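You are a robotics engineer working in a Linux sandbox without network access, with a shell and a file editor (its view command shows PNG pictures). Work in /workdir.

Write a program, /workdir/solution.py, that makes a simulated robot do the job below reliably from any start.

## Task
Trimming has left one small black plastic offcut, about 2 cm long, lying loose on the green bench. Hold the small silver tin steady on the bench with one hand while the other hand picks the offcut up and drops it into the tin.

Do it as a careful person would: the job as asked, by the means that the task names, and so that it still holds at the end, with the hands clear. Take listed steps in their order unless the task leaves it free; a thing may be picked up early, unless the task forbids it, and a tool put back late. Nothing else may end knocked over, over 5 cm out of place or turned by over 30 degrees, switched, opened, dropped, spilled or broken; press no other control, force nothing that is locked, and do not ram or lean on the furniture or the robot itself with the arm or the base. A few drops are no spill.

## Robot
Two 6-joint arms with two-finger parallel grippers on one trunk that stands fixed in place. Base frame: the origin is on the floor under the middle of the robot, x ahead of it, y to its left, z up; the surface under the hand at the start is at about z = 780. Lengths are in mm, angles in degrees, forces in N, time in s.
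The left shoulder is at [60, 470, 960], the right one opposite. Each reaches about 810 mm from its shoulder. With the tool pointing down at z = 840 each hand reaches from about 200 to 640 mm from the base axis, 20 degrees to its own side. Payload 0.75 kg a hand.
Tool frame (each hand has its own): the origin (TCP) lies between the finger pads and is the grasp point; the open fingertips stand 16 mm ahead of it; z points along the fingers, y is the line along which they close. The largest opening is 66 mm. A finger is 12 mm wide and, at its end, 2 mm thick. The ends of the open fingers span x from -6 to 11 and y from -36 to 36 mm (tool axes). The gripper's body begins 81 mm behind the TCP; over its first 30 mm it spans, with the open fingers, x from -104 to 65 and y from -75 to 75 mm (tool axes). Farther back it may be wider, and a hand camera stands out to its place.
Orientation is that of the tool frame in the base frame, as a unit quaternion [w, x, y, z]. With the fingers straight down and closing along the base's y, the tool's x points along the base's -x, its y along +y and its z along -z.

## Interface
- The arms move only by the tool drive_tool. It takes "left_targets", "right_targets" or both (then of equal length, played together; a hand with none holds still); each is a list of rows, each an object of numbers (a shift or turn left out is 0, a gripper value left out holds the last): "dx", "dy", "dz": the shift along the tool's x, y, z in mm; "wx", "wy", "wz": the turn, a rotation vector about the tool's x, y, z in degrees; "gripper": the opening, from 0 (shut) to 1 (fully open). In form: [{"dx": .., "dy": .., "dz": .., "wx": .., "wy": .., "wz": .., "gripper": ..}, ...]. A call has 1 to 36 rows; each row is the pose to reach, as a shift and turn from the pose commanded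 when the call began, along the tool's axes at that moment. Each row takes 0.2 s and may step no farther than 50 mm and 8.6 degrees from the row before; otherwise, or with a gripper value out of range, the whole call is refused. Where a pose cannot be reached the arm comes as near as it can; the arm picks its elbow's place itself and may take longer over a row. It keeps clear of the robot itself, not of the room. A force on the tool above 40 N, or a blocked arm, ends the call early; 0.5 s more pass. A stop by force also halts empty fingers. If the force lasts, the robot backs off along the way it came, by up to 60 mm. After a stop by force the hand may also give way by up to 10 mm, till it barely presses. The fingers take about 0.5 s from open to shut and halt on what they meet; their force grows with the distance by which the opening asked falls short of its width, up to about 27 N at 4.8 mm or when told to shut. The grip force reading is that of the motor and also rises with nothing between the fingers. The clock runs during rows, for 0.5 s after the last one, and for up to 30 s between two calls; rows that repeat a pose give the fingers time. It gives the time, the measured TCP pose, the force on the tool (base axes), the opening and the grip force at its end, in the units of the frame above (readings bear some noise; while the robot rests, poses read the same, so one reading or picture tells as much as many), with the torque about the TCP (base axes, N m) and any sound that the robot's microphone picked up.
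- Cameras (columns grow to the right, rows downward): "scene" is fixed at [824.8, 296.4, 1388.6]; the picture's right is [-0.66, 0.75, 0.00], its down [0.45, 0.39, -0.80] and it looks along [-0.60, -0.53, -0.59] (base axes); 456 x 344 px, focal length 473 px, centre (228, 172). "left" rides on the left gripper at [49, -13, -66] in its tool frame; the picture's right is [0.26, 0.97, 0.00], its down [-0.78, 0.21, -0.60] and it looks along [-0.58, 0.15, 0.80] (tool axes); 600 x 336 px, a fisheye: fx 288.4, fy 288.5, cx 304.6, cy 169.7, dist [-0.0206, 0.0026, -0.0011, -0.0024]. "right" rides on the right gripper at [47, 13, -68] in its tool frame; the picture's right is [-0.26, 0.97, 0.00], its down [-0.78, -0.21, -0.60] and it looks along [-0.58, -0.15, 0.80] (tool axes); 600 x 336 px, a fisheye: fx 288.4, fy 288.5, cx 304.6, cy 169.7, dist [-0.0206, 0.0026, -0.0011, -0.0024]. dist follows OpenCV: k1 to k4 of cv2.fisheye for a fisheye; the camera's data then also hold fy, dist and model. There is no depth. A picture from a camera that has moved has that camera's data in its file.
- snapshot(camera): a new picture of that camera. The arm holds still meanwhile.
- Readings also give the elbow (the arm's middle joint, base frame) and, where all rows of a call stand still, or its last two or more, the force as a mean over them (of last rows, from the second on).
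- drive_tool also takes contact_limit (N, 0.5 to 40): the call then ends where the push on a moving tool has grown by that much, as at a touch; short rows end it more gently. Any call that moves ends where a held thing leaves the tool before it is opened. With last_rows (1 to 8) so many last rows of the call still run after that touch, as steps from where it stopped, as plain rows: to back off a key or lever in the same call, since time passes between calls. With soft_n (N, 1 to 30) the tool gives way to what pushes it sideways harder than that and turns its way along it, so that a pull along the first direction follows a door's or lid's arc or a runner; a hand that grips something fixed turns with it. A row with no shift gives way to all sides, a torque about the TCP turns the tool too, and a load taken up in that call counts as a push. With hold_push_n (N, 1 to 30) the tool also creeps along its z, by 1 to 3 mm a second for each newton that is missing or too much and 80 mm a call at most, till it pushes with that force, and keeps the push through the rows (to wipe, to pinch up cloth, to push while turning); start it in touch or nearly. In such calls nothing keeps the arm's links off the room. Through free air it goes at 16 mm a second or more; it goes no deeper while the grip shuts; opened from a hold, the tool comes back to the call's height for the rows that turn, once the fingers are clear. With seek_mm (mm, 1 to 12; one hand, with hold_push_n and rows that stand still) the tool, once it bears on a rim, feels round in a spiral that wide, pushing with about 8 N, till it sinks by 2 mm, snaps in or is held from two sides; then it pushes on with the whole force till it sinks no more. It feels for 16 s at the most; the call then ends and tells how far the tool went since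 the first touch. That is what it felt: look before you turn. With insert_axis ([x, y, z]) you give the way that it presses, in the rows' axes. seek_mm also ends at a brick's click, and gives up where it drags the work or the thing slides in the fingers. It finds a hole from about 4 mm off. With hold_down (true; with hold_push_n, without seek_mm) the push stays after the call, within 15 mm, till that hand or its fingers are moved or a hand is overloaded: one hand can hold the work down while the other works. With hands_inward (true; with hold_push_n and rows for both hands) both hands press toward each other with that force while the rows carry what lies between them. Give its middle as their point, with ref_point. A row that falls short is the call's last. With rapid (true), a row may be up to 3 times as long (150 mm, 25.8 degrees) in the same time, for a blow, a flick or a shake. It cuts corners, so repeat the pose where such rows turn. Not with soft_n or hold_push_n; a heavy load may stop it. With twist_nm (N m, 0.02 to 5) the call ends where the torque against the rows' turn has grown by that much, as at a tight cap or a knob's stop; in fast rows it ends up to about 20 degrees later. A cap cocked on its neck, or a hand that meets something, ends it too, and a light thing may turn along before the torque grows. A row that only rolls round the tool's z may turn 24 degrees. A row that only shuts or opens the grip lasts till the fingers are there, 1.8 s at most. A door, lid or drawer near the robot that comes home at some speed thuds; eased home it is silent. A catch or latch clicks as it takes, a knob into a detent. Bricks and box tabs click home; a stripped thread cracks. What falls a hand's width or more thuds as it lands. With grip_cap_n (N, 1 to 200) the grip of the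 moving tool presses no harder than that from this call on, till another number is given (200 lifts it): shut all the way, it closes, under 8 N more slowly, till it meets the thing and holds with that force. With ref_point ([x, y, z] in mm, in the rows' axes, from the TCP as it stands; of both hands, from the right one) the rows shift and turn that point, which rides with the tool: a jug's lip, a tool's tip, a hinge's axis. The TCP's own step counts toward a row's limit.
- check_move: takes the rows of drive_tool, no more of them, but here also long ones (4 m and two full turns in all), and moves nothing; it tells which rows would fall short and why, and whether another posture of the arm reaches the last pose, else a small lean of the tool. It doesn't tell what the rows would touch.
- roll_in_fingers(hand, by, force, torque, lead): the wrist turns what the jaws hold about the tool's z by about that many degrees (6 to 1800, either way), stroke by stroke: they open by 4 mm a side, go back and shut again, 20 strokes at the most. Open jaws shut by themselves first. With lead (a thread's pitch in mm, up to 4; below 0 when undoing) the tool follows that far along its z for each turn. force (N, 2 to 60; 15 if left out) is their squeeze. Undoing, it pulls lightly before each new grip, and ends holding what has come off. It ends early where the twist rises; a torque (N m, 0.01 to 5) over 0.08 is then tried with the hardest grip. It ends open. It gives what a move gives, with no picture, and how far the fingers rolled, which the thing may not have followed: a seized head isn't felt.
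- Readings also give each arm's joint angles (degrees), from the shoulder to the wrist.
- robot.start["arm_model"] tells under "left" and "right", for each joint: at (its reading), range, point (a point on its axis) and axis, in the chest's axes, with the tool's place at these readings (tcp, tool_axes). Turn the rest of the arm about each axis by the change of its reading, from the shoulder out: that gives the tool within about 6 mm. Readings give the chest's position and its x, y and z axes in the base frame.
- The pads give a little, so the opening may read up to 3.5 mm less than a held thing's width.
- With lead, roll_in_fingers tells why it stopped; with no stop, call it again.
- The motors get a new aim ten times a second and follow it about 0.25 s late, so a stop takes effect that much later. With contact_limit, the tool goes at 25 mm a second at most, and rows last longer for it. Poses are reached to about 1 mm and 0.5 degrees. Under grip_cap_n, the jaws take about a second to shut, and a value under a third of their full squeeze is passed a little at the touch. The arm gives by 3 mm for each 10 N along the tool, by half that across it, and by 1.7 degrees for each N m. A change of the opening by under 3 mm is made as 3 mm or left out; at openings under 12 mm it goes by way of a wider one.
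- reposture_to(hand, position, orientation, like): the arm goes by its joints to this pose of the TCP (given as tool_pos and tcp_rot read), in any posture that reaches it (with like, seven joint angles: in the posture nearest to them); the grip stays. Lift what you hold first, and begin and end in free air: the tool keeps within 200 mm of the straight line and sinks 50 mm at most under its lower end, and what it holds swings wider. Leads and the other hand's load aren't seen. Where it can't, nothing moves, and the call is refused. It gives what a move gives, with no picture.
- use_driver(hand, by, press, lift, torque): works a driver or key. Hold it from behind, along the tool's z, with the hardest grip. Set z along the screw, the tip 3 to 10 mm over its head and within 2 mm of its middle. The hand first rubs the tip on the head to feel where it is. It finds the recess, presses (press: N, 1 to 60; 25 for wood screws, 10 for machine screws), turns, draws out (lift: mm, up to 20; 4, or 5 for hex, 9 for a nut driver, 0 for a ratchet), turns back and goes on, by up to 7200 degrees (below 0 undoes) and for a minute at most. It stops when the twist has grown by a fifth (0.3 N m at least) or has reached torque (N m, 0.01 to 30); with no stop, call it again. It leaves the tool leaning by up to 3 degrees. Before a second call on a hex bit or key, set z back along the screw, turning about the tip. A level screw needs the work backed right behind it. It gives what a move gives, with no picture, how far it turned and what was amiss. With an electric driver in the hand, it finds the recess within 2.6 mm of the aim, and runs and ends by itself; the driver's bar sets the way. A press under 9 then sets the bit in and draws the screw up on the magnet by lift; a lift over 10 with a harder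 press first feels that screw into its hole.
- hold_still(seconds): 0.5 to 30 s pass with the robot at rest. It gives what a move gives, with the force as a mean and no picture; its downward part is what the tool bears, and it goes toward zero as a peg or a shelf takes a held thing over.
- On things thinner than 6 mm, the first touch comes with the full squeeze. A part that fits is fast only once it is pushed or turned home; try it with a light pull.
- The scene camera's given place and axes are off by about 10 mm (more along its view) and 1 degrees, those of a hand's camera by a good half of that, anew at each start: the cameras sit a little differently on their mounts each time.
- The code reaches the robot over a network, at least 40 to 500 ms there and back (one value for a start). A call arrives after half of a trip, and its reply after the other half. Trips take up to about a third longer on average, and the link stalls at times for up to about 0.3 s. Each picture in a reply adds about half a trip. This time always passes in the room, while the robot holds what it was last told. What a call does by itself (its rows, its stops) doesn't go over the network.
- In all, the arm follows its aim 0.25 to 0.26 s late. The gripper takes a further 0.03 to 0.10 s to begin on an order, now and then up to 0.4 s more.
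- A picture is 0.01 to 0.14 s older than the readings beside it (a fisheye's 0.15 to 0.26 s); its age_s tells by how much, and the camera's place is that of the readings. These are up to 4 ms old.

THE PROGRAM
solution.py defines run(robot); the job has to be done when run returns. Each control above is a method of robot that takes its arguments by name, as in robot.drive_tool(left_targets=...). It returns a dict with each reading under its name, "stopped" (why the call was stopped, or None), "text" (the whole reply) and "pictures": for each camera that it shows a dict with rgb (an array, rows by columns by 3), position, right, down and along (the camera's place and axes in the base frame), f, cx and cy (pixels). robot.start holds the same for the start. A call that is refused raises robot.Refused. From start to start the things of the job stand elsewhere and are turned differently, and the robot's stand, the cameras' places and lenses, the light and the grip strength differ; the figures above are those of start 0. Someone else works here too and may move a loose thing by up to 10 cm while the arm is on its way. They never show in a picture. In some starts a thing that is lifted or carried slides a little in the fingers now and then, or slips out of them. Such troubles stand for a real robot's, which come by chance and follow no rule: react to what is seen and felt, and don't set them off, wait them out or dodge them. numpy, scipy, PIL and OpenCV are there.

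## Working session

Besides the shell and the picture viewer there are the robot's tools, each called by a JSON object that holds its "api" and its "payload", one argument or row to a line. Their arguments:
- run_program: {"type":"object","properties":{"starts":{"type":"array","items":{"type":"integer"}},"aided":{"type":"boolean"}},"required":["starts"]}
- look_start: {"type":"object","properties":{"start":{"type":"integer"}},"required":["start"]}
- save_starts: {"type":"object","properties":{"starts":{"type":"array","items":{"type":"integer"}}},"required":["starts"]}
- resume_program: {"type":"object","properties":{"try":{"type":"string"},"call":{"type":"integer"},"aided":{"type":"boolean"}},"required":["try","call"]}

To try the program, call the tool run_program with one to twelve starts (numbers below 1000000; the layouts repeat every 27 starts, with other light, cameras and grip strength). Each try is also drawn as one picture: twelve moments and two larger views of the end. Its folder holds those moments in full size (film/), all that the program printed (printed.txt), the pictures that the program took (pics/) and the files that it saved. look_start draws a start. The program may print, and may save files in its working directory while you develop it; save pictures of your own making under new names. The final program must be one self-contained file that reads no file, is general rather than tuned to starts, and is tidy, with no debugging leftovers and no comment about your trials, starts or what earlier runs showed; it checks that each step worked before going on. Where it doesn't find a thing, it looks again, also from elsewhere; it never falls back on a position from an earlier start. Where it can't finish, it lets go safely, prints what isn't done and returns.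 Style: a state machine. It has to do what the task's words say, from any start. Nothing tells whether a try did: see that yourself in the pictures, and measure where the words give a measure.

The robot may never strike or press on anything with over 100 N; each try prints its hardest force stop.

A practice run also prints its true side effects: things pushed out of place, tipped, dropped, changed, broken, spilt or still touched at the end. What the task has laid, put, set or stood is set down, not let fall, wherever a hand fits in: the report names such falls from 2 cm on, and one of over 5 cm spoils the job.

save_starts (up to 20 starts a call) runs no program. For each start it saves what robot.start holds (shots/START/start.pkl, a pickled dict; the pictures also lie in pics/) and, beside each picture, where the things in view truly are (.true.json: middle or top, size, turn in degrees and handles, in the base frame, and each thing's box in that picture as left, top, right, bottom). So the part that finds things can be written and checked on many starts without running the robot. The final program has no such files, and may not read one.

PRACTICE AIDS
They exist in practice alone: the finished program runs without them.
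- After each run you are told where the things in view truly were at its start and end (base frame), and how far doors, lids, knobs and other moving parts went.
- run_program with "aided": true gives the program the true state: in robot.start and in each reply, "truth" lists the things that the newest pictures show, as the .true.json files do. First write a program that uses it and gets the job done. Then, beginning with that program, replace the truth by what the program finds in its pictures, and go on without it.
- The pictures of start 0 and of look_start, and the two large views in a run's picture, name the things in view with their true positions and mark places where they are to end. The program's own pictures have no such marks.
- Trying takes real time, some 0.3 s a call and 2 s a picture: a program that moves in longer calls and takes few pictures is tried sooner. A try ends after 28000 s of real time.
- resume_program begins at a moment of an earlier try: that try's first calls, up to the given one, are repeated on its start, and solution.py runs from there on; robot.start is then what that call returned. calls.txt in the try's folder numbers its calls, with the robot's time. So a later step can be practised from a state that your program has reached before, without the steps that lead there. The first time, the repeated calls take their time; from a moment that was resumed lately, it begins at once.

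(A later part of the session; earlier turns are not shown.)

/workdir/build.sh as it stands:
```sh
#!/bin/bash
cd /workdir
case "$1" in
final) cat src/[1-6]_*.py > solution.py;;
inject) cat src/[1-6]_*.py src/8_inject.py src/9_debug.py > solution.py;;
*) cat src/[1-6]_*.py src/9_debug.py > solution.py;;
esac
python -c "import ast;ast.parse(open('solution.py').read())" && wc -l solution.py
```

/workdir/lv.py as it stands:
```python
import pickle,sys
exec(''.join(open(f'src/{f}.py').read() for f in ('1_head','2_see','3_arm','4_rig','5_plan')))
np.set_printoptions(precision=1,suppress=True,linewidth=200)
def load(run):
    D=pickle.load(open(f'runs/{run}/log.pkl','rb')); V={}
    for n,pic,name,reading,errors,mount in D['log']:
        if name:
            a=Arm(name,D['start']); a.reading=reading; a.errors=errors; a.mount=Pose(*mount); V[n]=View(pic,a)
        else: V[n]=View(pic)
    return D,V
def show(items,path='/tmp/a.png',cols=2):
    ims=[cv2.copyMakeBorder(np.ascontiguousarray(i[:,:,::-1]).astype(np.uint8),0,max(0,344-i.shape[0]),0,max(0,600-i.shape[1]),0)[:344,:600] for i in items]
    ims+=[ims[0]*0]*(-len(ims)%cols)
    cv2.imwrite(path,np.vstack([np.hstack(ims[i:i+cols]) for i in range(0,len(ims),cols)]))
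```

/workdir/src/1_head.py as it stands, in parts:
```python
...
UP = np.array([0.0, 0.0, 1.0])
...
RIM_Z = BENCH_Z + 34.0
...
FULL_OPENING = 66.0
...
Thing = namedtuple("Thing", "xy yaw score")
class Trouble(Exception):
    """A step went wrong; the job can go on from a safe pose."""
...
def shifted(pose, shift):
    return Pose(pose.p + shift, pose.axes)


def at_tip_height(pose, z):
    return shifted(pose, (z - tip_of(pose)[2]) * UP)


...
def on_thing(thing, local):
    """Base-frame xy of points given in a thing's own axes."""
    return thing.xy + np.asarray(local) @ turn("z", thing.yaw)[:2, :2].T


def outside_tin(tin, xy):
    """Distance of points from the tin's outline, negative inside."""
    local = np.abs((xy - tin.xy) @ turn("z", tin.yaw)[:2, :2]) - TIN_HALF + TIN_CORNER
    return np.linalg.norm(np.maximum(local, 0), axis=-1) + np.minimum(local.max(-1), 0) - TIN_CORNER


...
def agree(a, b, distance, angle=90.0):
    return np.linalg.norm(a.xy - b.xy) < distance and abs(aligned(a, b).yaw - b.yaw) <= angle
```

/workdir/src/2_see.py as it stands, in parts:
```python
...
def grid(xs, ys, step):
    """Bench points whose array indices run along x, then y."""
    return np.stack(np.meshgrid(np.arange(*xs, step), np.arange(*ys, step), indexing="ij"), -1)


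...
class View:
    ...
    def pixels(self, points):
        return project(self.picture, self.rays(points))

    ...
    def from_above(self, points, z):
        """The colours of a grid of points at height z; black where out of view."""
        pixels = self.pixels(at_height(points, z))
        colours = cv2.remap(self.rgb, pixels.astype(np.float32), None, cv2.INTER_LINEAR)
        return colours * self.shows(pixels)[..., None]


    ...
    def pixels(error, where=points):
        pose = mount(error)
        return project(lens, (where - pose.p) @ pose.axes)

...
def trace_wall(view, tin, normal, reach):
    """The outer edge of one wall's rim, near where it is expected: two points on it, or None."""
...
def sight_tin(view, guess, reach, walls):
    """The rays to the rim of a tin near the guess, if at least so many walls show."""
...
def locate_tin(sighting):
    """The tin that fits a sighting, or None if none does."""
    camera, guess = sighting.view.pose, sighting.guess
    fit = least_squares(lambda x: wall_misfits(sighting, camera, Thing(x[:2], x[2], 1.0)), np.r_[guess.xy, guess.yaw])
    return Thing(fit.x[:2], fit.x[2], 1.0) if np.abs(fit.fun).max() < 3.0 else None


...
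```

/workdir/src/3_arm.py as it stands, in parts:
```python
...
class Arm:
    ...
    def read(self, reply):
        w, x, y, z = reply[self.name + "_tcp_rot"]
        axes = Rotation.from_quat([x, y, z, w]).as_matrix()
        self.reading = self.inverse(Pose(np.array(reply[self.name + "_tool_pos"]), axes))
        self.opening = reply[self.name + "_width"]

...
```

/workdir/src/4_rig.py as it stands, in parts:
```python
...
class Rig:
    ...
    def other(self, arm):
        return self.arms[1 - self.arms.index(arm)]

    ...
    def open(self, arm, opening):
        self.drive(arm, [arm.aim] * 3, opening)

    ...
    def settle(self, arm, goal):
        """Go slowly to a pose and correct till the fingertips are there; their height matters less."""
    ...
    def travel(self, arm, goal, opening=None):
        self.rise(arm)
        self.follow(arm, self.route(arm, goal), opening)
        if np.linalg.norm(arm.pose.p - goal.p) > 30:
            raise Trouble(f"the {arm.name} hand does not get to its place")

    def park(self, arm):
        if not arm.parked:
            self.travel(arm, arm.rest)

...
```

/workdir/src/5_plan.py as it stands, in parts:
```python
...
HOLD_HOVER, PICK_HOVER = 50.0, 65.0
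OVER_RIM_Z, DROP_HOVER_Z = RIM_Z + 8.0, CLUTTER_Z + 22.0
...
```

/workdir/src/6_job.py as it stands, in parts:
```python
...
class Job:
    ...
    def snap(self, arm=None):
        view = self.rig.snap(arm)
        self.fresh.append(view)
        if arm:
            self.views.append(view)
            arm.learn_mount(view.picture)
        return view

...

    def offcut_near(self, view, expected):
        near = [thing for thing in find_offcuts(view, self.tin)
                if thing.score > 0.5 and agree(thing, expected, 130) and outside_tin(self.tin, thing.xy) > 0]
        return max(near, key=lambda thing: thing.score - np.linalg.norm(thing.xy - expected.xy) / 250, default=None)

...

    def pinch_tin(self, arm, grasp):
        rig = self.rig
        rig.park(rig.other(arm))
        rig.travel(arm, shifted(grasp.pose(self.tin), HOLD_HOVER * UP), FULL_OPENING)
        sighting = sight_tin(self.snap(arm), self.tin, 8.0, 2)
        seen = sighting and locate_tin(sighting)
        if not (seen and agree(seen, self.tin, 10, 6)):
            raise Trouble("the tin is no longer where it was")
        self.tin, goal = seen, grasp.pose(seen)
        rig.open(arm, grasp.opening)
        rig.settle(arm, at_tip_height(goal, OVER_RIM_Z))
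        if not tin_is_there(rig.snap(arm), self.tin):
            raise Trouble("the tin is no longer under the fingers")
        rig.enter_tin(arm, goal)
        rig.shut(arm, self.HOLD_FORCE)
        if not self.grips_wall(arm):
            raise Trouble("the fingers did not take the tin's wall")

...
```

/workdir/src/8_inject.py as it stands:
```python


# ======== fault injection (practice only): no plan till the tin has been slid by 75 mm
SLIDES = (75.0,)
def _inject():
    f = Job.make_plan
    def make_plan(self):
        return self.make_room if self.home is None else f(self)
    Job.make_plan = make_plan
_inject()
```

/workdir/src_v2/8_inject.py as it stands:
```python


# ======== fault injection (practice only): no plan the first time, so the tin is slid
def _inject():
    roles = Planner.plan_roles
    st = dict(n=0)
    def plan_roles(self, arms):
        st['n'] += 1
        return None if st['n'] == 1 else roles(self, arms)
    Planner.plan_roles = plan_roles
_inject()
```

{"api": "run_program", "payload": {
  "starts": [132,133,134,139,166,193,220,147,141,155,168,182]
}}

```text
start 132: the program ran to its end; ended at 90 s after 48 calls; force stops 0; side effects: none; picture: runs/020_start132/film.png
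truly, at the start (base frame, mm): offcut tin middle [316.0, 72.0, 797.0], turned -170.0 degrees; plastic offcut middle [337.0, -196.0, 783.0], turned -89.0 degrees; black nipper handle middle [464.0, 143.0, 785.0], turned to 20.0 degrees (shut 0.0, open 20.0); sprue nippers middle [471.0, 101.0, 785.0], turned 6.0 degrees; plastic frame middle [605.0, -193.0, 798.0], turned -94.0 degrees
truly, at the end (base frame, mm): offcut tin middle [318.0, 70.0, 797.0], turned -170.0 degrees; plastic offcut middle [306.0, 41.0, 787.0], turned -85.0 degrees; black nipper handle middle [464.0, 143.0, 785.0], turned to 20.0 degrees (shut 0.0, open 20.0); sprue nippers middle [471.0, 101.0, 785.0], turned 6.0 degrees; plastic frame middle [605.0, -193.0, 798.0], turned -94.0 degrees
truly, parts that move: black nipper handle turns from 0 (shut) to 20 (open) degrees: 20 at the start, 20 to 20 on the way, 20 at the end; top drawer slides from 0 (shut) to 380 (open) mm: 0 at the start, 0 to 0 on the way, 0 at the end
   shut l width 2.4 tip [314.7 128.8 797.6] F [4.5, -3.8, -1.6]
   shut r width 4.1 tip [ 332.4 -198.5  779.8] F [-1.1, -1.0, 8.1]
Done: the offcut is in the tin.
end t 89.6 calls 48 cpu 10

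start 133: the program ran to its end; ended at 114 s after 53 calls; force stops 0; side effects: none; picture: runs/020_start133/film.png
truly, at the start (base frame, mm): offcut tin middle [360.0, 13.0, 797.0], turned 57.0 degrees; plastic offcut middle [418.0, -158.0, 783.0], turned 109.0 degrees; black nipper handle middle [656.0, 65.0, 785.0], turned to 20.0 degrees (shut 0.0, open 20.0); sprue nippers middle [663.0, 23.0, 785.0], turned 6.0 degrees
truly, at the end (base frame, mm): offcut tin middle [360.0, 12.0, 797.0], turned 56.0 degrees; plastic offcut middle [365.0, 4.0, 787.0], turned 114.0 degrees
truly, parts that move: black nipper handle turns from 0 (shut) to 20 (open) degrees: 20 at the start, 20 to 20 on the way, 20 at the end; top drawer slides from 0 (shut) to 380 (open) mm: 0 at the start, 0 to 0 on the way, 0 at the end
   shut l width 2.5 tip [358.8  65.4 795.7] F [3.5, -7.5, 3.9]
   shut r width 4.2 tip [ 423.8 -157.3  781. ] F [-11.9, -11.0, 7.2]
Done: the offcut is in the tin.
end t 114.4 calls 53 cpu 10

start 134: the program ran to its end; ended at 102 s after 48 calls; force stops 0; side effects: none; picture: runs/020_start134/film.png
truly, at the start (base frame, mm): offcut tin middle [479.0, 36.0, 797.0], turned 137.0 degrees; plastic offcut middle [407.0, -201.0, 783.0], turned 104.0 degrees; plastic frame middle [605.0, -193.0, 798.0], turned -94.0 degrees
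truly, at the end (base frame, mm): offcut tin middle [480.0, 35.0, 797.0], turned 137.0 degrees; plastic offcut middle [469.0, 1.0, 787.0], turned 46.0 degrees
truly, parts that move: black nipper handle turns from 0 (shut) to 20 (open) degrees: 20 at the start, 20 to 20 on the way, 20 at the end; gauge switch slides from 0 (shut) to 18 (open) mm: 0 at the start, 0 to 0 on the way, 0 at the end
   shut l width 2.5 tip [469.   88.4 799.7] F [15.2, -10.2, 0.2]
   shut r width 4.0 tip [ 409.2 -198.8  780.2] F [-0.4, 2.3, 14.3]
Done: the offcut is in the tin.
end t 101.4 calls 48 cpu 8

start 139: the program ran to its end; ended at 238 s after 114 calls; force stops 0; side effects: none; picture: runs/020_start139/film.png
truly, at the start (base frame, mm): offcut tin middle [415.0, 181.0, 797.0], turned 33.0 degrees; plastic offcut middle [524.0, 124.0, 783.0], turned -179.0 degrees; sprue nippers middle [613.0, 254.0, 785.0], turned 6.0 degrees; black nipper handle middle [606.0, 296.0, 785.0], turned to 20.0 degrees (shut 0.0, open 20.0); plastic frame middle [605.0, -193.0, 798.0], turned -94.0 degrees
truly, at the end (base frame, mm): offcut tin middle [450.0, 249.0, 797.0], turned 33.0 degrees; plastic offcut middle [447.0, 287.0, 787.0], turned -118.0 degrees; black nipper handle middle [606.0, 296.0, 785.0], turned to 20.0 degrees (shut 0.0, open 20.0); sprue nippers middle [613.0, 254.0, 785.0], turned 6.0 degrees
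truly, parts that move: black nipper handle turns from 0 (shut) to 20 (open) degrees: 20 at the start, 20 to 20 on the way, 20 at the end
hold_tin: the tin is no longer under the fingers
   shut l width 2.4 tip [416.7 226.5 793.8] F [-7.5, 4.9, 2.9]
   shut l width 2.4 tip [366.4 171.8 796.2] F [4.4, -3.5, 5.8]
   shut r width 2.4 tip [404.8 125.2 794. ] F [4.0, 8.7, 3.7]
   shut l width 4.2 tip [531.1 124.  784.1] F [-2.4, 1.6, 10.8]
   shut l width 2.4 tip [343.6 155.7 795.2] F [-0.4, -0.7, 3.1]
Done: the offcut is in the tin.
end t 237.7 calls 114 cpu 57

start 166: the program ran to its end; ended at 124 s after 52 calls; force stops 0; side effects: none; picture: runs/020_start166/film.png
truly, at the start (base frame, mm): offcut tin middle [415.0, 181.0, 797.0], turned 33.0 degrees; plastic offcut middle [524.0, 124.0, 783.0], turned -179.0 degrees; plastic frame middle [605.0, -193.0, 798.0], turned -94.0 degrees; black nipper handle middle [606.0, 296.0, 785.0], turned to 20.0 degrees (shut 0.0, open 20.0); sprue nippers middle [613.0, 254.0, 785.0], turned 6.0 degrees
truly, at the end (base frame, mm): offcut tin middle [413.0, 182.0, 797.0], turned 33.0 degrees; plastic offcut middle [411.0, 215.0, 787.0], turned 1.0 degrees; black nipper handle middle [606.0, 296.0, 785.0], turned to 20.0 degrees (shut 0.0, open 20.0); sprue nippers middle [613.0, 254.0, 785.0], turned 6.0 degrees
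truly, parts that move: black nipper handle turns from 0 (shut) to 20 (open) degrees: 20 at the start, 20 to 20 on the way, 20 at the end
   shut r width 2.4 tip [444.  131.  795.6] F [-8.1, -18.8, 5.7]
   shut l width 18.1 tip [529.7 120.1 785.2] F [5.4, -2.4, 10.0]
Done: the offcut is in the tin.
end t 123.5 calls 52 cpu 8

start 193: the program ran to its end; ended at 114 s after 52 calls; force stops 0; side effects: none; picture: runs/020_start193/film.png
truly, at the start (base frame, mm): offcut tin middle [415.0, 181.0, 797.0], turned 33.0 degrees; plastic offcut middle [524.0, 124.0, 783.0], turned -179.0 degrees; black nipper handle middle [606.0, 296.0, 785.0], turned to 20.0 degrees (shut 0.0, open 20.0); sprue nippers middle [613.0, 254.0, 785.0], turned 6.0 degrees; plastic frame middle [605.0, -193.0, 798.0], turned -94.0 degrees; stretch film roll middle [630.0, 710.0, 905.0], turned -90.0 degrees
truly, at the end (base frame, mm): offcut tin middle [414.0, 181.0, 797.0], turned 33.0 degrees; plastic offcut middle [412.0, 212.0, 787.0], turned 5.0 degrees; black nipper handle middle [606.0, 296.0, 785.0], turned to 20.0 degrees (shut 0.0, open 20.0); sprue nippers middle [613.0, 254.0, 785.0], turned 6.0 degrees
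truly, parts that move: black nipper handle turns from 0 (shut) to 20 (open) degrees: 20 at the start, 20 to 20 on the way, 20 at the end
   shut r width 2.2 tip [444.3 130.3 795.7] F [-10.0, -21.7, 5.1]
   shut l width 18.1 tip [530.  119.8 785.7] F [-15.6, 7.6, 10.6]
Done: the offcut is in the tin.
end t 113.7 calls 52 cpu 8

start 220: the program ran to its end; ended at 117 s after 52 calls; force stops 0; side effects: none; picture: runs/020_start220/film.png
truly, at the start (base frame, mm): offcut tin middle [415.0, 181.0, 797.0], turned 33.0 degrees; plastic offcut middle [524.0, 124.0, 783.0], turned -179.0 degrees; plastic frame middle [605.0, -193.0, 798.0], turned -94.0 degrees; sprue nippers middle [613.0, 255.0, 785.0], turned 6.0 degrees; black nipper handle middle [606.0, 296.0, 785.0], turned to 20.0 degrees (shut 0.0, open 20.0)
truly, at the end (base frame, mm): offcut tin middle [412.0, 184.0, 797.0], turned 34.0 degrees; plastic offcut middle [412.0, 214.0, 787.0], turned 2.0 degrees; black nipper handle middle [606.0, 296.0, 785.0], turned to 20.0 degrees (shut 0.0, open 20.0); sprue nippers middle [613.0, 255.0, 785.0], turned 6.0 degrees
truly, parts that move: black nipper handle turns from 0 (shut) to 20 (open) degrees: 20 at the start, 20 to 20 on the way, 20 at the end
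   shut r width 2.2 tip [443.6 131.1 795.5] F [-3.4, -6.9, 5.6]
   shut l width 18.0 tip [530.6 121.2 785. ] F [7.2, -2.5, 10.2]
Done: the offcut is in the tin.
end t 116.4 calls 52 cpu 8

start 147: the program ran to its end; ended at 102 s after 46 calls; force stops 0; side effects: none; picture: runs/020_start147/film.png
truly, at the start (base frame, mm): offcut tin middle [409.0, -39.0, 797.0], turned -145.0 degrees; plastic offcut middle [291.0, -218.0, 783.0], turned 68.0 degrees; black nipper handle middle [606.0, -8.0, 785.0], turned to 20.0 degrees (shut 0.0, open 20.0); sprue nippers middle [613.0, -50.0, 785.0], turned 6.0 degrees; plastic frame middle [605.0, -193.0, 798.0], turned -94.0 degrees
truly, at the end (base frame, mm): offcut tin middle [409.0, -39.0, 797.0], turned -145.0 degrees; plastic offcut middle [410.0, -74.0, 787.0], turned 124.0 degrees
truly, parts that move: black nipper handle turns from 0 (shut) to 20 (open) degrees: 20 at the start, 20 to 20 on the way, 20 at the end; top drawer slides from 0 (shut) to 380 (open) mm: 0 at the start, 0 to 0 on the way, 0 at the end
   shut l width 2.3 tip [382.2  17.4 795.8] F [-3.6, 3.9, 3.9]
   shut r width 4.1 tip [ 292.2 -216.9  780.4] F [-0.5, -1.6, 9.5]
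Done: the offcut is in the tin.
end t 101.9 calls 46 cpu 9

start 141: the program ran to its end; ended at 116 s after 52 calls; force stops 0; side effects: none; picture: runs/020_start141/film.png
truly, at the start (base frame, mm): offcut tin middle [462.0, -99.0, 797.0], turned 170.0 degrees; plastic offcut middle [540.0, -218.0, 783.0], turned -162.0 degrees; black nipper handle middle [656.0, 32.0, 785.0], turned to 20.0 degrees (shut 0.0, open 20.0); sprue nippers middle [663.0, -10.0, 785.0], turned 6.0 degrees; plastic frame middle [655.0, -243.0, 798.0], turned -94.0 degrees
truly, at the end (base frame, mm): offcut tin middle [462.0, -101.0, 797.0], turned 170.0 degrees; plastic offcut middle [461.0, -98.0, 787.0], turned -99.0 degrees
truly, parts that move: black nipper handle turns from 0 (shut) to 20 (open) degrees: 20 at the start, 20 to 20 on the way, 20 at the end; gauge switch slides from 0 (shut) to 18 (open) mm: 0 at the start, 0 to 0 on the way, 0 at the end
   shut l width 2.4 tip [425.8 -68.1 797.5] F [15.2, -14.2, 6.6]
   shut r width 4.3 tip [ 543.3 -218.   780.5] F [-15.5, -8.4, 10.5]
Done: the offcut is in the tin.
end t 116.2 calls 52 cpu 9

start 155: the program ran to its end; ended at 119 s after 59 calls; force stops 0; side effects: none; picture: runs/020_start155/film.png
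truly, at the start (base frame, mm): offcut tin middle [532.0, 148.0, 797.0], turned 26.0 degrees; plastic offcut middle [336.0, 47.0, 783.0], turned 157.0 degrees; plastic frame middle [605.0, -193.0, 798.0], turned -94.0 degrees; black nipper handle middle [606.0, 302.0, 785.0], turned to 20.0 degrees (shut 0.0, open 20.0); sprue nippers middle [613.0, 261.0, 785.0], turned 6.0 degrees
truly, at the end (base frame, mm): offcut tin middle [478.0, 151.0, 797.0], turned 24.0 degrees; plastic offcut middle [487.0, 139.0, 787.0], turned 53.0 degrees; black nipper handle middle [606.0, 302.0, 785.0], turned to 20.0 degrees (shut 0.0, open 20.0); sprue nippers middle [613.0, 261.0, 785.0], turned 6.0 degrees; plastic frame middle [605.0, -193.0, 798.0], turned -94.0 degrees
truly, parts that move: black nipper handle turns from 0 (shut) to 20 (open) degrees: 20 at the start, 20 to 20 on the way, 20 at the end
hold_tin: the tin is no longer where it was
   shut l width 2.3 tip [447.8 200.9 794.2] F [-5.2, 2.0, 4.4]
   shut r width 4.1 tip [333.6  43.5 778.9] F [1.2, 0.9, 8.4]
Done: the offcut is in the tin.
end t 118.8 calls 59 cpu 11

start 168: the program ran to its end; ended at 102 s after 51 calls; force stops 0; side effects: none; picture: runs/020_start168/film.png
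truly, at the start (base frame, mm): offcut tin middle [462.0, -99.0, 797.0], turned 170.0 degrees; plastic offcut middle [540.0, -218.0, 783.0], turned -162.0 degrees
truly, at the end (base frame, mm): offcut tin middle [462.0, -100.0, 797.0], turned 170.0 degrees; plastic offcut middle [462.0, -101.0, 787.0], turned -100.0 degrees
truly, parts that move: black nipper handle turns from 0 (shut) to 20 (open) degrees: 20 at the start, 20 to 20 on the way, 20 at the end; gauge switch slides from 0 (shut) to 18 (open) mm: 0 at the start, 0 to 0 on the way, 0 at the end
   shut l width 2.3 tip [427.3 -66.6 794.9] F [11.7, -12.9, 5.4]
   shut r width 4.3 tip [ 547.9 -216.6  781.3] F [-17.7, -9.9, 5.1]
Done: the offcut is in the tin.
end t 102.4 calls 51 cpu 8

start 182: the program ran to its end; ended at 116 s after 60 calls; force stops 0; side effects: none; picture: runs/020_start182/film.png
truly, at the start (base frame, mm): offcut tin middle [532.0, 148.0, 797.0], turned 26.0 degrees; plastic offcut middle [336.0, 47.0, 783.0], turned 157.0 degrees; black nipper handle middle [606.0, 302.0, 785.0], turned to 20.0 degrees (shut 0.0, open 20.0); sprue nippers middle [613.0, 261.0, 785.0], turned 6.0 degrees; plastic frame middle [605.0, -193.0, 798.0], turned -94.0 degrees
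truly, at the end (base frame, mm): offcut tin middle [532.0, 149.0, 797.0], turned 26.0 degrees; plastic offcut middle [532.0, 115.0, 787.0], turned 58.0 degrees; black nipper handle middle [606.0, 302.0, 785.0], turned to 20.0 degrees (shut 0.0, open 20.0); sprue nippers middle [613.0, 261.0, 785.0], turned 6.0 degrees; plastic frame middle [605.0, -193.0, 798.0], turned -94.0 degrees
truly, parts that move: black nipper handle turns from 0 (shut) to 20 (open) degrees: 20 at the start, 20 to 20 on the way, 20 at the end
hold_tin: the tin is no longer where it was
   shut l width 2.3 tip [515.9 205.8 792.8] F [0.2, -0.6, 2.8]
   shut r width 4.3 tip [333.5  48.3 780.9] F [-5.0, -9.0, 2.4]
Done: the offcut is in the tin.
end t 115.5 calls 60 cpu 11
```

```bash
cd /workdir && grep -v "   line" runs/020_start182/full.txt | sed -n '1,45p' | cut -c1-190; echo; grep -v "   line\|plan [a-z]* None" runs/020_start139/full.txt | sed -n '/== hold_tin/,$p' | cut -c1-170 | head -70
```

```text
== find_tin t 0.0 call 0
== measure_arms t 0.0 call 0
   travel r [ 250. -330. 1020.] miss [-1.7  0.1  4.3] q [  36.  103. -109.    1.   82.    6.] gaps [187. 184. 352. 528.]
   travel l [ 490.7  187.7 1015.3] miss [ 2.  -0.7 -3.2] q [-33.  44. -36.  -0.  98.  -0.] gaps [176. 310. 108. 398.]
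   sighting 3 True guess 0.96 walls 4 [535.6 149.3] 117.3 misfit 0  [ 0.6 -0.1 -0.  -1.7  0.1 -0.   0.   0.  -0. ] mount 1.00
   travel l [506.  209.1 938. ] miss [-0.4  1.1 -2.5] q [-30.  57. -76.  -2.  52.  75.] gaps [ 88. 287. 140. 411.]
   sighting 5 True guess 1.00 walls 4 [532.3 149.1] 116.5 misfit 0  [ 0.9 -0.  -0.1 -2.1  0.5  0.8  0.2  0.1  0. ] mount 1.00
   travel l [465.8 154.3 938. ] miss [-1.3  1.  -3.1] q [-39.  58. -77.   2.  52. -75.] gaps [ 88. 263. 169. 390.]
   sighting 8 True guess 1.00 walls 4 [531.1 149.5] 116.3 misfit 0  [ 0.9 -0.1  0.3 -2.1  1.1  1.1  0.3 -0.1  0. ] mount 1.00
   travel l [ 250.  330. 1020.] miss [-2.1  1.1  3.3] q [ -37.  103. -109.    0.   82.   -7.] gaps [187. 183. 352. 505.]
   travel r [438.1  27.2 957.6] miss [-0.9 -3.6  0.6] q [ 53.  43. -50.   0.  53.  -0.] gaps [122. 249. 216. 225.]
   sighting 11 True guess 0.84 walls 4 [529.  146.7] 115.7 misfit 0  [-0.4 -0.3  0.1  0.3  1.  -0.  -0.   0.2 -0. ] mount 1.00
   travel r [444.1  89.7 910.7] miss [ 0.2 -0.2 -1.8] q [ 56.  33. -44.  -3.  39.  75.] gaps [ 54. 213. 191. 193.]
   sighting 13 True guess 0.98 walls 4 [529.3 146.5] 115.9 misfit 0  [-0.2 -0.1  0.2 -0.3  1.4  0.5 -0.1  0.3  0. ] mount 1.00
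   travel r [496.9  49.6 910.7] miss [-0.8 -2.  -4.7] q [ 49.  33. -45.   4.  38. -75.] gaps [ 51. 248. 163. 218.]
   sighting 16 True guess 0.94 walls 4 [528.9 145.6] 115.6 misfit 0  [-0.  -0.1  0.3 -0.7  1.8  1.1 -0.2  0.1  0. ] mount 1.00
== find_offcut t 34.1 call 16
   travel r [330.9  22.  909.7] miss [ 1.5 -0.2 -0.6] q [ 61.  31. -33.  -0.  88.  -0.] gaps [ 73. 144. 288. 172.]
   offcut 18 (array([330.5,  43.3]), 157, np.float64(0.98)) 
== make_plan t 38.5 call 18
   plan left (89, (array([ 58.4, -16.2]), 797.0, 270, -10), (180, 0), (array([-32.,  17.]), 822.0, 300, 46))
   plan right None
== hold_tin t 38.5 call 18
   travel r [ 250. -330. 1020.] miss [-0.8 -1.1  0.9] q [  36.  102. -110.    0.   82.    6.] gaps [184. 181. 350. 504.]
   travel l [524.  208.  862.6] miss [ 0.1  2.3 -4.1] q [-26.  31. -43.  -8.  85. -51.] gaps [ 23. 275.  55. 482.]
   no walls 21 Thing(xy=array([528.9, 145.6]), yaw=np.float64(115.60387279908237), score=1.0) 
hold_tin: the tin is no longer where it was
== recover t 46.7 call 21
== find_tin t 46.7 call 21
   travel l [ 463.   191.2 1027.6] miss [-3.4  1.5 -5.4] q [-35.  51. -47.   0.  96.  -0.] gaps [186. 319. 141. 391.]
== measure_tin t 49.8 call 23
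   travel l [494.9 170.2 968.9] miss [-0.8  0.2 -2.5] q [-35.  41. -40.   0.  92.  -0.] gaps [130. 301. 107. 386.]
   sighting 25 True guess 0.94 walls 4 [528.9 145.9] 115.7 misfit 0  [ 0.5 -0.1  0.3 -2.1  1.   1.3  0.2 -0.1  0. ] mount 1.00
== find_offcut t 52.2 call 25
   travel l [ 287.6  110.9 1027.6] miss [-1.2 -1.   0.2] q [-58.  66. -68.   0.  88.  -0.] gaps [191. 197. 335. 270.]
   travel l [314.3  72.9 909.8] miss [ 1.8  2.8 -1.4] q [-57.  52. -71.   1.  72.   0.] gaps [ 72. 130. 306. 260.]
   offcut 29 (array([331.5,  46. ]), 156, np.float64(0.97)) 
== make_plan t 57.5 call 29
   plan left (91, (array([ 58.4, -16.2]), 797.0, 270, -10), (0, 0), (array([-32.,  17.]), 822.0, 300, 46))
   plan right None
== hold_tin t 57.5 call 29
   travel l [524.  208.3 862.6] miss [ 0.1  1.8 -3.2] q [-26.  31. -44.  -8.  84. -51.] gaps [ 24. 276.  56. 482.]
   sighting 31 True guess 1.00 walls 3 [528.4 145.4] 115.7 misfit 0  [ 0.5 -0.1  0.3 -2.1  1.   1.3  0.2 -0.1  0. ] mount 1.00
   there 34 True 
   shut l width 2.3 tip [515.9 205.8 792.8] F [0.2, -0.6, 2.8]

== hold_tin t 41.0 call 19
   travel l [ 250.  330. 1020.] miss [-1.2  0.   3.7] q [ -37.  103. -109.    0.   82.   -7.] gaps [187. 183. 352. 506.]
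   travel r [437.2 125.1 861.7] miss [-1.9  1.2 -1.9] q [ 63.  19. -28. -27.  46.  42.] gaps [ 24. 174. 237. 183.]
   sighting 22 True guess 1.00 walls 3 [421.3 186.1] 123.2 misfit 0  [ 0.1 -0.   0.2  0.7 -1.5  2.3 -0.1 -0.2  0. ] mount 0.98
   there 25 False 
hold_tin: the tin is no longer under the fingers
== recover t 53.0 call 25
== find_tin t 55.2 call 27
   travel r [ 250. -330. 1020.] miss [-0.4 -3.7  7.2] q [  35.  104. -110.    0.   81.    5.] gaps [190. 190. 353. 510.]
   travel l [ 358.1  235.7 1027.9] miss [-1.7  0.9 -0.6] q [-38.  75. -80.  -0.  85.  -0.] gaps [191. 242. 248. 426.]
== measure_tin t 61.3 call 30
   travel l [463.2 243.7 974.5] miss [-1.6  1.1 -2.2] q [-29.  41. -41.   0. 110.  -0.] gaps [138. 297. 109. 447.]
   sighting 32 True guess 0.96 walls 4 [453.3 248.5] 123.1 misfit 0  [-1.2  0.4 -0.4  2.3 -2.3 -0.9 -0.  -0.3 -0. ] mount 1.00
== find_offcut t 63.9 call 32
   travel l [500.4 144.6 910.1] miss [-3.2 -0.6 -2.5] q [-37.  35. -41.   0.  85.  -0.] gaps [ 71. 280. 105. 383.]
   offcut 34 (array([528.6, 122.9]), -179, np.float64(0.98)) 
== make_plan t 65.9 call 34
== make_room t 65.9 call 34
   plan right (132, (array([-58.4,   8.2]), 797.0, 270, 42), (195, 0), (array([ 32., -17.]), 810.0, 330, -20))
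   travel l [418.9 221.8 863.5] miss [ 0.   1.9 -0.2] q [-34.  55. -85.  -0.  61.  22.] gaps [ 27. 204. 202. 443.]
   sighting 36 True guess 1.00 walls 4 [454.9 249.3] 123.1 misfit 0  [-1.2  0.4 -0.4  2.3 -2.3 -0.9 -0.  -0.3 -0. ] mount 1.00
   there 39 True 
   shut l width 2.4 tip [416.7 226.5 793.8] F [-7.5, 4.9, 2.9]
   travel l [411.8 188.2 974.5] miss [-0.6 -0.2 -2.9] q [-39.  44. -47.  -0. 108.   0.] gaps [137. 248. 170. 375.]
   sighting 47 True guess 0.90 walls 4 [400.9 197.3] 122.7 misfit 0  [-1.2  0.4 -0.4  2.3 -2.3 -0.9 -0.  -0.3 -0. ] mount 1.00
== find_offcut t 114.7 call 47
   travel l [502.7 143.7 910.1] miss [ 0.1 -0.1 -1.6] q [-36.  34. -39.  -0.  86.  -0.] gaps [ 72. 277. 100. 385.]
   offcut 49 (array([529. , 122.5]), 180, np.float64(0.99)) 
== make_plan t 116.9 call 49
== make_room t 116.9 call 49
   plan right (98, (array([-58.4,   8.2]), 797.0, 270, 42), (180, 10), (array([ 32., -17.]), 810.0, 330, -20))
   plan right (97, (array([-58.4,  11.2]), 797.0, 90, -30), (180, 10), (array([ 32., -17.]), 810.0, 300, -20))
   plan right (131, (array([-58.4,  11.2]), 797.0, 90, -30), (210, 0), (array([ 32., -17.]), 810.0, 300, -20))
   plan right (195, (array([-58.4,   8.2]), 797.0, 270, 42), (270, -20), (array([ 32., -17.]), 810.0, 330, -20))
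   travel l [366.3 170.8 863.5] miss [ 1.9 -0.2 -1.6] q [-44.  56. -86.   0.  60.  13.] gaps [ 25. 155. 253. 382.]
   sighting 51 True guess 1.00 walls 4 [402.7 197.1] 123.2 misfit 0  [-1.2  0.4 -0.4  2.3 -2.3 -0.9 -0.  -0.3 -0. ] mount 1.00
   there 54 True 
   shut l width 2.4 tip [366.4 171.8 796.2] F [4.4, -3.5, 5.8]
   travel l [390.9 167.3 974.5] miss [ 0.5 -1.2 -0.4] q [-43.  45. -47.  -0. 107.   0.] gaps [139. 232. 195. 349.]
   sighting 62 True guess 0.91 walls 4 [379.9 177.6] 123.1 misfit 0  [-1.2  0.4 -0.4  2.3 -2.3 -0.9 -0.  -0.3 -0. ] mount 1.00
== find_offcut t 148.6 call 62
   travel l [503.6 144.2 910.1] miss [ 2.4 -2.4 -0. ] q [-36.  34. -38.   0.  86.  -0.] gaps [ 73. 276.  98. 384.]
   offcut 64 (array([529. , 122.5]), 0, np.float64(1.0)) 
== make_plan t 150.7 call 64
   plan right (99, (array([-58.4,  11.2]), 797.0, 90, -30), (0, 10), (array([ 32., -17.]), 810.0, 300, -20))
== hold_tin t 150.7 call 64
   travel l [ 250.  330. 1020.] miss [-0.7 -0.9  0.9] q [ -36.  103. -110.   -0.   81.   -7.] gaps [184. 181. 351. 509.]
   travel r [392.9 116.3 859.5] miss [-1.8 -2.2 -1. ] q [  65.   20.  -27.  -18.   59. -142.] gaps [ 25. 113. 277. 167.]
   sighting 68 True guess 1.00 walls 4 [380.  178.3] 123.3 misfit 0  [ 0.1 -0.   0.2  0.7 -1.5  2.3 -0.1 -0.2  0. ] mount 0.98
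   there 72 True 
   shut r width 2.4 tip [404.8 125.2 794. ] F [4.0, 8.7, 3.7]
== pick t 173.7 call 77
   travel l [518.4 122.5 861.8] miss [-0.1 -1.5  0.7] q [-39.  33. -46.   6.  69. -41.] gaps [ 25. 270.  89.  19.]
   offcut 79 (array([530.2, 122.9]), -179, np.float64(0.92)) 
   shut l width 4.2 tip [531.1 124.  784.1] F [-2.4, 1.6, 10.8]
== drop t 187.1 call 85
   grips [4.2, 2.1]  
   travel l [380.7 222.5 856.3] miss [-0.4  1.6  1.3] q [-28.  59. -96. -25.  56. -77.] gaps [ 23. 187. 225.  41.]
   grips [4.2, 2.4]  
   grips [4.2, 2.4]  
   travel l [ 250.  330. 1020.] miss [-2.4  1.3  3.7] q [ -36.  103. -110.   -0.   82.   -6.] gaps [187. 187. 353. 202.]
== check t 200.0 call 91
   travel r [ 250. -330. 1020.] miss [-0.8 -1.7  7.4] q [  36.  103. -109.    0.   82.    5.] gaps [191. 191. 352. 508.]
   travel l [389.5 169.7 974.5] miss [ 0.1  1.5 -3.3] q [-42.  45. -49.   0. 107.   0.] gaps [137. 228. 196. 350.]
   sighting 97 True guess 0.89 walls 4 [378.6 177.7] 122.9 misfit 0  [-1.2  0.4 -0.4  2.3 -2.3 -0.9 -0.  -0.3 -0. ] mount 1.00
== put_tin_back t 212.7 call 97
   travel l [344.1 151.1 863.5] miss [-0.2  0.1  1.4] q [-48.  57. -87.   0.  60.   9.] gaps [ 28. 133. 278. 355.]
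   sighting 99 True guess 1.00 walls 4 [380.5 177.7] 123.4 misfit 0  [-1.2  0.4 -0.4  2.3 -2.3 -0.9 -0.  -0.3 -0. ] mount 1.00
   there 102 True 
   shut l width 2.4 tip [343.6 155.7 795.2] F [-0.4, -0.7, 3.1]
```

```bash
cd /workdir && cat > /tmp/v.py <<'EOF'
exec(open('/workdir/lv.py').read())
D,V=load('020_start182')
tin=Thing(np.array([528.9,145.6]),115.6,1)
ims=[]
for k in (21,31):
    v=V[k]; im=v.rgb.astype(np.uint8).copy()
    for n in ([1.0, 0.0], [-1.0, 0.0], [0.0, 1.0], [0.0, -1.0]):
        e=trace_wall(v,tin,np.array(n),8.0); print(k,n,None if e is None else outside_tin(tin,e[:,:2]))
        if e is not None:
            for p in v.pixels(e): cv2.circle(im,tuple(np.round(p).astype(int)),3,(255,0,0),-1)
    ims+=[im,v.from_above(on_thing(tin,grid((-85,85),(-75,75),0.5)),RIM_Z)]
show(ims)
EOF
python /tmp/v.py; grep -l "no walls" runs/01[2-9]*/full.txt runs/02*/full.txt | wc -l
```

```text
21 [1.0, 0.0] [-0.4 -0.3]
21 [-1.0, 0.0] [-0.9 -0.4]
21 [0.0, 1.0] None
21 [0.0, -1.0] None
31 [1.0, 0.0] [-0.5 -0.6]
31 [-1.0, 0.0] [-0.7 -0.4]
31 [0.0, 1.0] None
31 [0.0, -1.0] [-0.8 -0.6]
11
```

View /tmp/a.png

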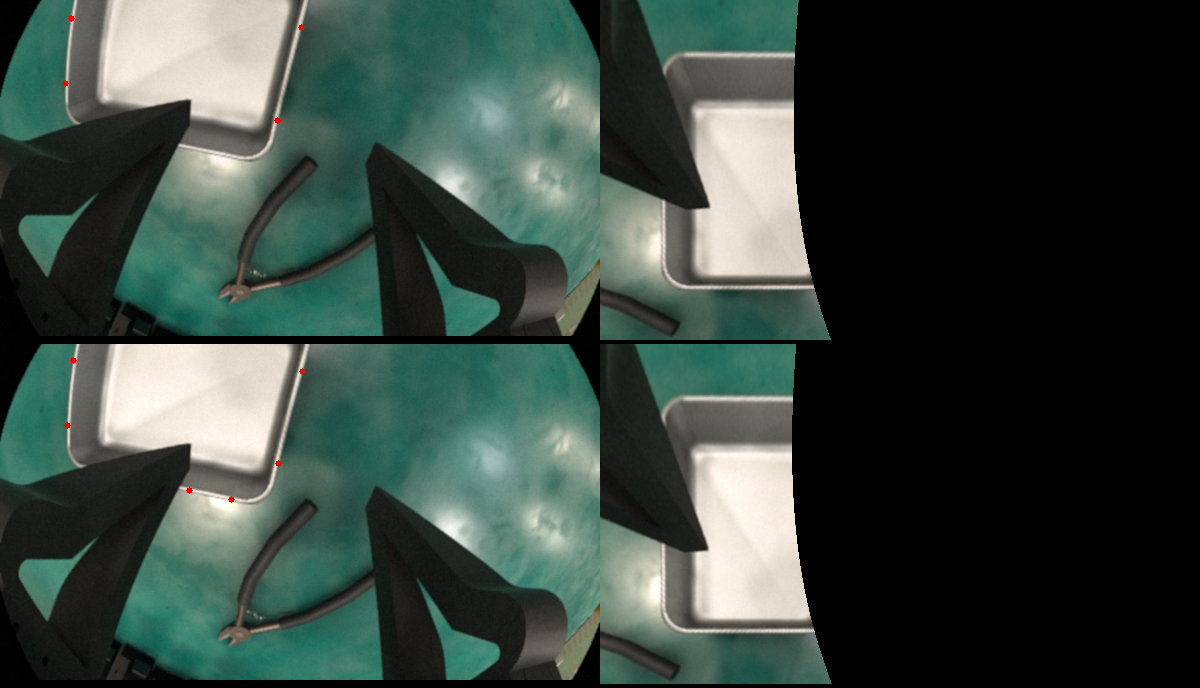

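```bash
cd /workdir && python - <<'EOF'
p='src/6_job.py'; s=open(p).read()
old=s[s.index("    def pinch_tin(self"):s.index("        rig.open(arm, grasp.opening)\n        rig.settle(arm, at_tip_height(goal, OVER_RIM_Z))")]
new='''    def pinch_tin(self, arm, grasp):
        rig = self.rig
        rig.park(rig.other(arm))
        self.confirm_tin(arm, shifted(grasp.pose(self.tin), HOLD_HOVER * UP))
        goal = grasp.pose(self.tin)
'''
s=s.replace(old,new)
s=s.replace('''    def offcut_near(self, view, expected):''','''    def confirm_tin(self, arm, hover):
        """See from just over the tin, or else from a little farther back, that it is still in place."""
        for pose in filter(arm.reaches, (hover, shifted(hover, 30 * UP + 30 * hover.axes[:, 0]))):
            self.rig.travel(arm, pose, FULL_OPENING)
            sighting = sight_tin(self.snap(arm), self.tin, 8.0, 2)
            seen = sighting and locate_tin(sighting)
            if seen and agree(seen, self.tin, 10, 6):
                self.tin = seen
                return
        raise Trouble("the tin is no longer where it was")

    def offcut_near(self, view, expected):''')
open(p,'w').write(s)
open('src/8_inject.py','w').write('''

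# ======== fault injection (practice only): the first hover look fails; 
def _inject():
    f = sight_tin
    st = dict(n=0)
    def g(view, guess, reach, walls):
        if walls == 2:
            st['n'] += 1
            if st['n'] % 2: return None
        return f(view, guess, reach, walls)
    globals()['sight_tin'] = g
_inject()
''')
EOF
./build.sh inject; sed -n '/def pinch_tin/,/def slide_tin/p' src/6_job.py
```

```text
1359 solution.py
    def pinch_tin(self, arm, grasp):
        rig = self.rig
        rig.park(rig.other(arm))
        self.confirm_tin(arm, shifted(grasp.pose(self.tin), HOLD_HOVER * UP))
        goal = grasp.pose(self.tin)
        rig.open(arm, grasp.opening)
        rig.settle(arm, at_tip_height(goal, OVER_RIM_Z))
        if not tin_is_there(rig.snap(arm), self.tin):
            raise Trouble("the tin is no longer under the fingers")
        rig.enter_tin(arm, goal)
        rig.shut(arm, self.HOLD_FORCE)
        if not self.grips_wall(arm):
            raise Trouble("the fingers did not take the tin's wall")

    def slide_tin(self, slide):
```

{"api": "run_program", "payload": {
  "starts": [182,166,121,141,132,127],
  "aided": true
}}

```text
start 182: the program ran to its end; ended at 161 s after 84 calls; force stops 0; side effects: none; picture: runs/021_start182/film.png
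truly, at the start (base frame, mm): offcut tin middle [532.0, 148.0, 797.0], turned 26.0 degrees; plastic offcut middle [336.0, 47.0, 783.0], turned 157.0 degrees; black nipper handle middle [606.0, 302.0, 785.0], turned to 20.0 degrees (shut 0.0, open 20.0); sprue nippers middle [613.0, 261.0, 785.0], turned 6.0 degrees; plastic frame middle [605.0, -193.0, 798.0], turned -94.0 degrees
truly, at the end (base frame, mm): offcut tin middle [578.0, 129.0, 797.0], turned 26.0 degrees; plastic offcut middle [580.0, 98.0, 787.0], turned 58.0 degrees; black nipper handle middle [606.0, 302.0, 785.0], turned to 20.0 degrees (shut 0.0, open 20.0); sprue nippers middle [613.0, 261.0, 785.0], turned 6.0 degrees; plastic frame middle [605.0, -193.0, 798.0], turned -94.0 degrees
truly, parts that move: black nipper handle turns from 0 (shut) to 20 (open) degrees: 20 at the start, 20 to 20 on the way, 20 at the end
hold_tin: the tin is no longer where it was
   shut l width 2.3 tip [566.7 140.6 793.5] F [-12.2, 8.5, 1.8]
   shut l width 2.6 tip [547.2 178.9 791.5] F [-6.9, 4.0, 3.2]
   shut r width 4.0 tip [334.3  46.  779.8] F [-0.6, -1.3, 3.9]
Not done: the tin could not be slid back to where it stood.
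Done: the offcut is in the tin.
end t 160.7 calls 84 cpu 23

start 166: the program ran to its end; ended at 128 s after 56 calls; force stops 0; side effects: none; picture: runs/021_start166/film.png
truly, at the start (base frame, mm): offcut tin middle [415.0, 181.0, 797.0], turned 33.0 degrees; plastic offcut middle [524.0, 124.0, 783.0], turned -179.0 degrees; plastic frame middle [605.0, -193.0, 798.0], turned -94.0 degrees; black nipper handle middle [606.0, 296.0, 785.0], turned to 20.0 degrees (shut 0.0, open 20.0); sprue nippers middle [613.0, 254.0, 785.0], turned 6.0 degrees
truly, at the end (base frame, mm): offcut tin middle [414.0, 183.0, 797.0], turned 34.0 degrees; plastic offcut middle [412.0, 215.0, 787.0], turned 3.0 degrees; black nipper handle middle [606.0, 296.0, 785.0], turned to 20.0 degrees (shut 0.0, open 20.0); sprue nippers middle [613.0, 254.0, 785.0], turned 6.0 degrees
truly, parts that move: black nipper handle turns from 0 (shut) to 20 (open) degrees: 20 at the start, 20 to 20 on the way, 20 at the end
   shut r width 2.4 tip [445.1 129.4 796.8] F [5.3, 13.0, 5.8]
   shut l width 18.1 tip [529.4 120.7 785.4] F [-10.9, 4.2, 7.0]
Done: the offcut is in the tin.
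end t 127.9 calls 56 cpu 8

start 121: the program ran to its end; ended at 113 s after 52 calls; force stops 0; side effects: none; picture: runs/021_start121/film.png
truly, at the start (base frame, mm): offcut tin middle [310.0, 24.0, 797.0], turned -180.0 degrees; plastic offcut middle [388.0, -39.0, 783.0], turned 145.0 degrees; sprue nippers middle [472.0, 101.0, 785.0], turned 6.0 degrees; black nipper handle middle [465.0, 143.0, 785.0], turned to 20.0 degrees (shut 0.0, open 20.0); plastic frame middle [605.0, -193.0, 798.0], turned -94.0 degrees
truly, at the end (base frame, mm): offcut tin middle [308.0, 23.0, 797.0], turned -180.0 degrees; plastic offcut middle [295.0, 10.0, 787.0], turned -151.0 degrees; black nipper handle middle [465.0, 143.0, 785.0], turned to 20.0 degrees (shut 0.0, open 20.0); sprue nippers middle [472.0, 101.0, 785.0], turned 6.0 degrees
truly, parts that move: black nipper handle turns from 0 (shut) to 20 (open) degrees: 20 at the start, 20 to 20 on the way, 20 at the end
   shut l width 2.2 tip [351.7  50.6 796.2] F [3.1, -1.8, 4.8]
   shut r width 4.4 tip [392.3 -34.2 781.1] F [-2.7, -3.7, 7.1]
Done: the offcut is in the tin.
end t 113.3 calls 52 cpu 12

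start 141: the program ran to its end; ended at 140 s after 62 calls; force stops 0; side effects: none; picture: runs/021_start141/film.png
truly, at the start (base frame, mm): offcut tin middle [462.0, -99.0, 797.0], turned 170.0 degrees; plastic offcut middle [540.0, -218.0, 783.0], turned -162.0 degrees; black nipper handle middle [656.0, 32.0, 785.0], turned to 20.0 degrees (shut 0.0, open 20.0); sprue nippers middle [663.0, -10.0, 785.0], turned 6.0 degrees; plastic frame middle [655.0, -243.0, 798.0], turned -94.0 degrees
truly, at the end (base frame, mm): offcut tin middle [464.0, -100.0, 797.0], turned 170.0 degrees; plastic offcut middle [462.0, -101.0, 787.0], turned -102.0 degrees
truly, parts that move: black nipper handle turns from 0 (shut) to 20 (open) degrees: 20 at the start, 20 to 20 on the way, 20 at the end; gauge switch slides from 0 (shut) to 18 (open) mm: 0 at the start, 0 to 0 on the way, 0 at the end
hold_tin: the tin is no longer where it was
   shut l width 2.4 tip [427.1 -67.7 797.2] F [-13.7, 13.0, 2.3]
   shut r width 3.8 tip [ 545.4 -217.1  780.4] F [-18.7, -10.9, 7.4]
Done: the offcut is in the tin.
end t 140.0 calls 62 cpu 12

start 132: the program ran to its end; ended at 91 s after 49 calls; force stops 0; side effects: none; picture: runs/021_start132/film.png
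truly, at the start (base frame, mm): offcut tin middle [316.0, 72.0, 797.0], turned -170.0 degrees; plastic offcut middle [337.0, -196.0, 783.0], turned -89.0 degrees; black nipper handle middle [464.0, 143.0, 785.0], turned to 20.0 degrees (shut 0.0, open 20.0); sprue nippers middle [471.0, 101.0, 785.0], turned 6.0 degrees; plastic frame middle [605.0, -193.0, 798.0], turned -94.0 degrees
truly, at the end (base frame, mm): offcut tin middle [316.0, 72.0, 797.0], turned -170.0 degrees; plastic offcut middle [305.0, 40.0, 787.0], turned -76.0 degrees; black nipper handle middle [464.0, 143.0, 785.0], turned to 20.0 degrees (shut 0.0, open 20.0); sprue nippers middle [471.0, 101.0, 785.0], turned 6.0 degrees; plastic frame middle [605.0, -193.0, 798.0], turned -94.0 degrees
truly, parts that move: black nipper handle turns from 0 (shut) to 20 (open) degrees: 20 at the start, 20 to 20 on the way, 20 at the end; top drawer slides from 0 (shut) to 380 (open) mm: 0 at the start, 0 to 0 on the way, 0 at the end
   shut l width 2.4 tip [312.5 130.3 796.1] F [-2.6, 2.8, 4.3]
   shut r width 4.1 tip [ 332.  -198.9  780. ] F [-1.5, -1.4, 14.0]
Done: the offcut is in the tin.
end t 91.4 calls 49 cpu 9

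start 127: the program ran to its end; ended at 137 s after 65 calls; force stops 0; side effects: none; picture: runs/021_start127/film.png
truly, at the start (base frame, mm): offcut tin middle [400.0, 74.0, 797.0], turned 60.0 degrees; plastic offcut middle [368.0, -260.0, 783.0], turned -9.0 degrees; black nipper handle middle [606.0, 7.0, 785.0], turned to 20.0 degrees (shut 0.0, open 20.0); sprue nippers middle [613.0, -34.0, 785.0], turned 6.0 degrees; plastic frame middle [605.0, -193.0, 798.0], turned -94.0 degrees
truly, at the end (base frame, mm): offcut tin middle [389.0, 0.0, 797.0], turned 62.0 degrees; plastic offcut middle [396.0, -26.0, 787.0], turned 93.0 degrees; plastic frame middle [605.0, -193.0, 798.0], turned -94.0 degrees
truly, parts that move: black nipper handle turns from 0 (shut) to 20 (open) degrees: 20 at the start, 20 to 20 on the way, 20 at the end; top drawer slides from 0 (shut) to 380 (open) mm: 0 at the start, 0 to 0 on the way, 0 at the end; gauge switch slides from 0 (shut) to 18 (open) mm: 0 at the start, 0 to 0 on the way, 0 at the end
hold_tin: the tin is no longer where it was
   shut l width 2.3 tip [343.2  36.9 795.7] F [-2.6, 3.0, 5.7]
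   shut r width 4.2 tip [ 371.5 -258.8  781. ] F [-10.0, -8.3, 11.8]
Done: the offcut is in the tin.
end t 136.9 calls 65 cpu 13
```

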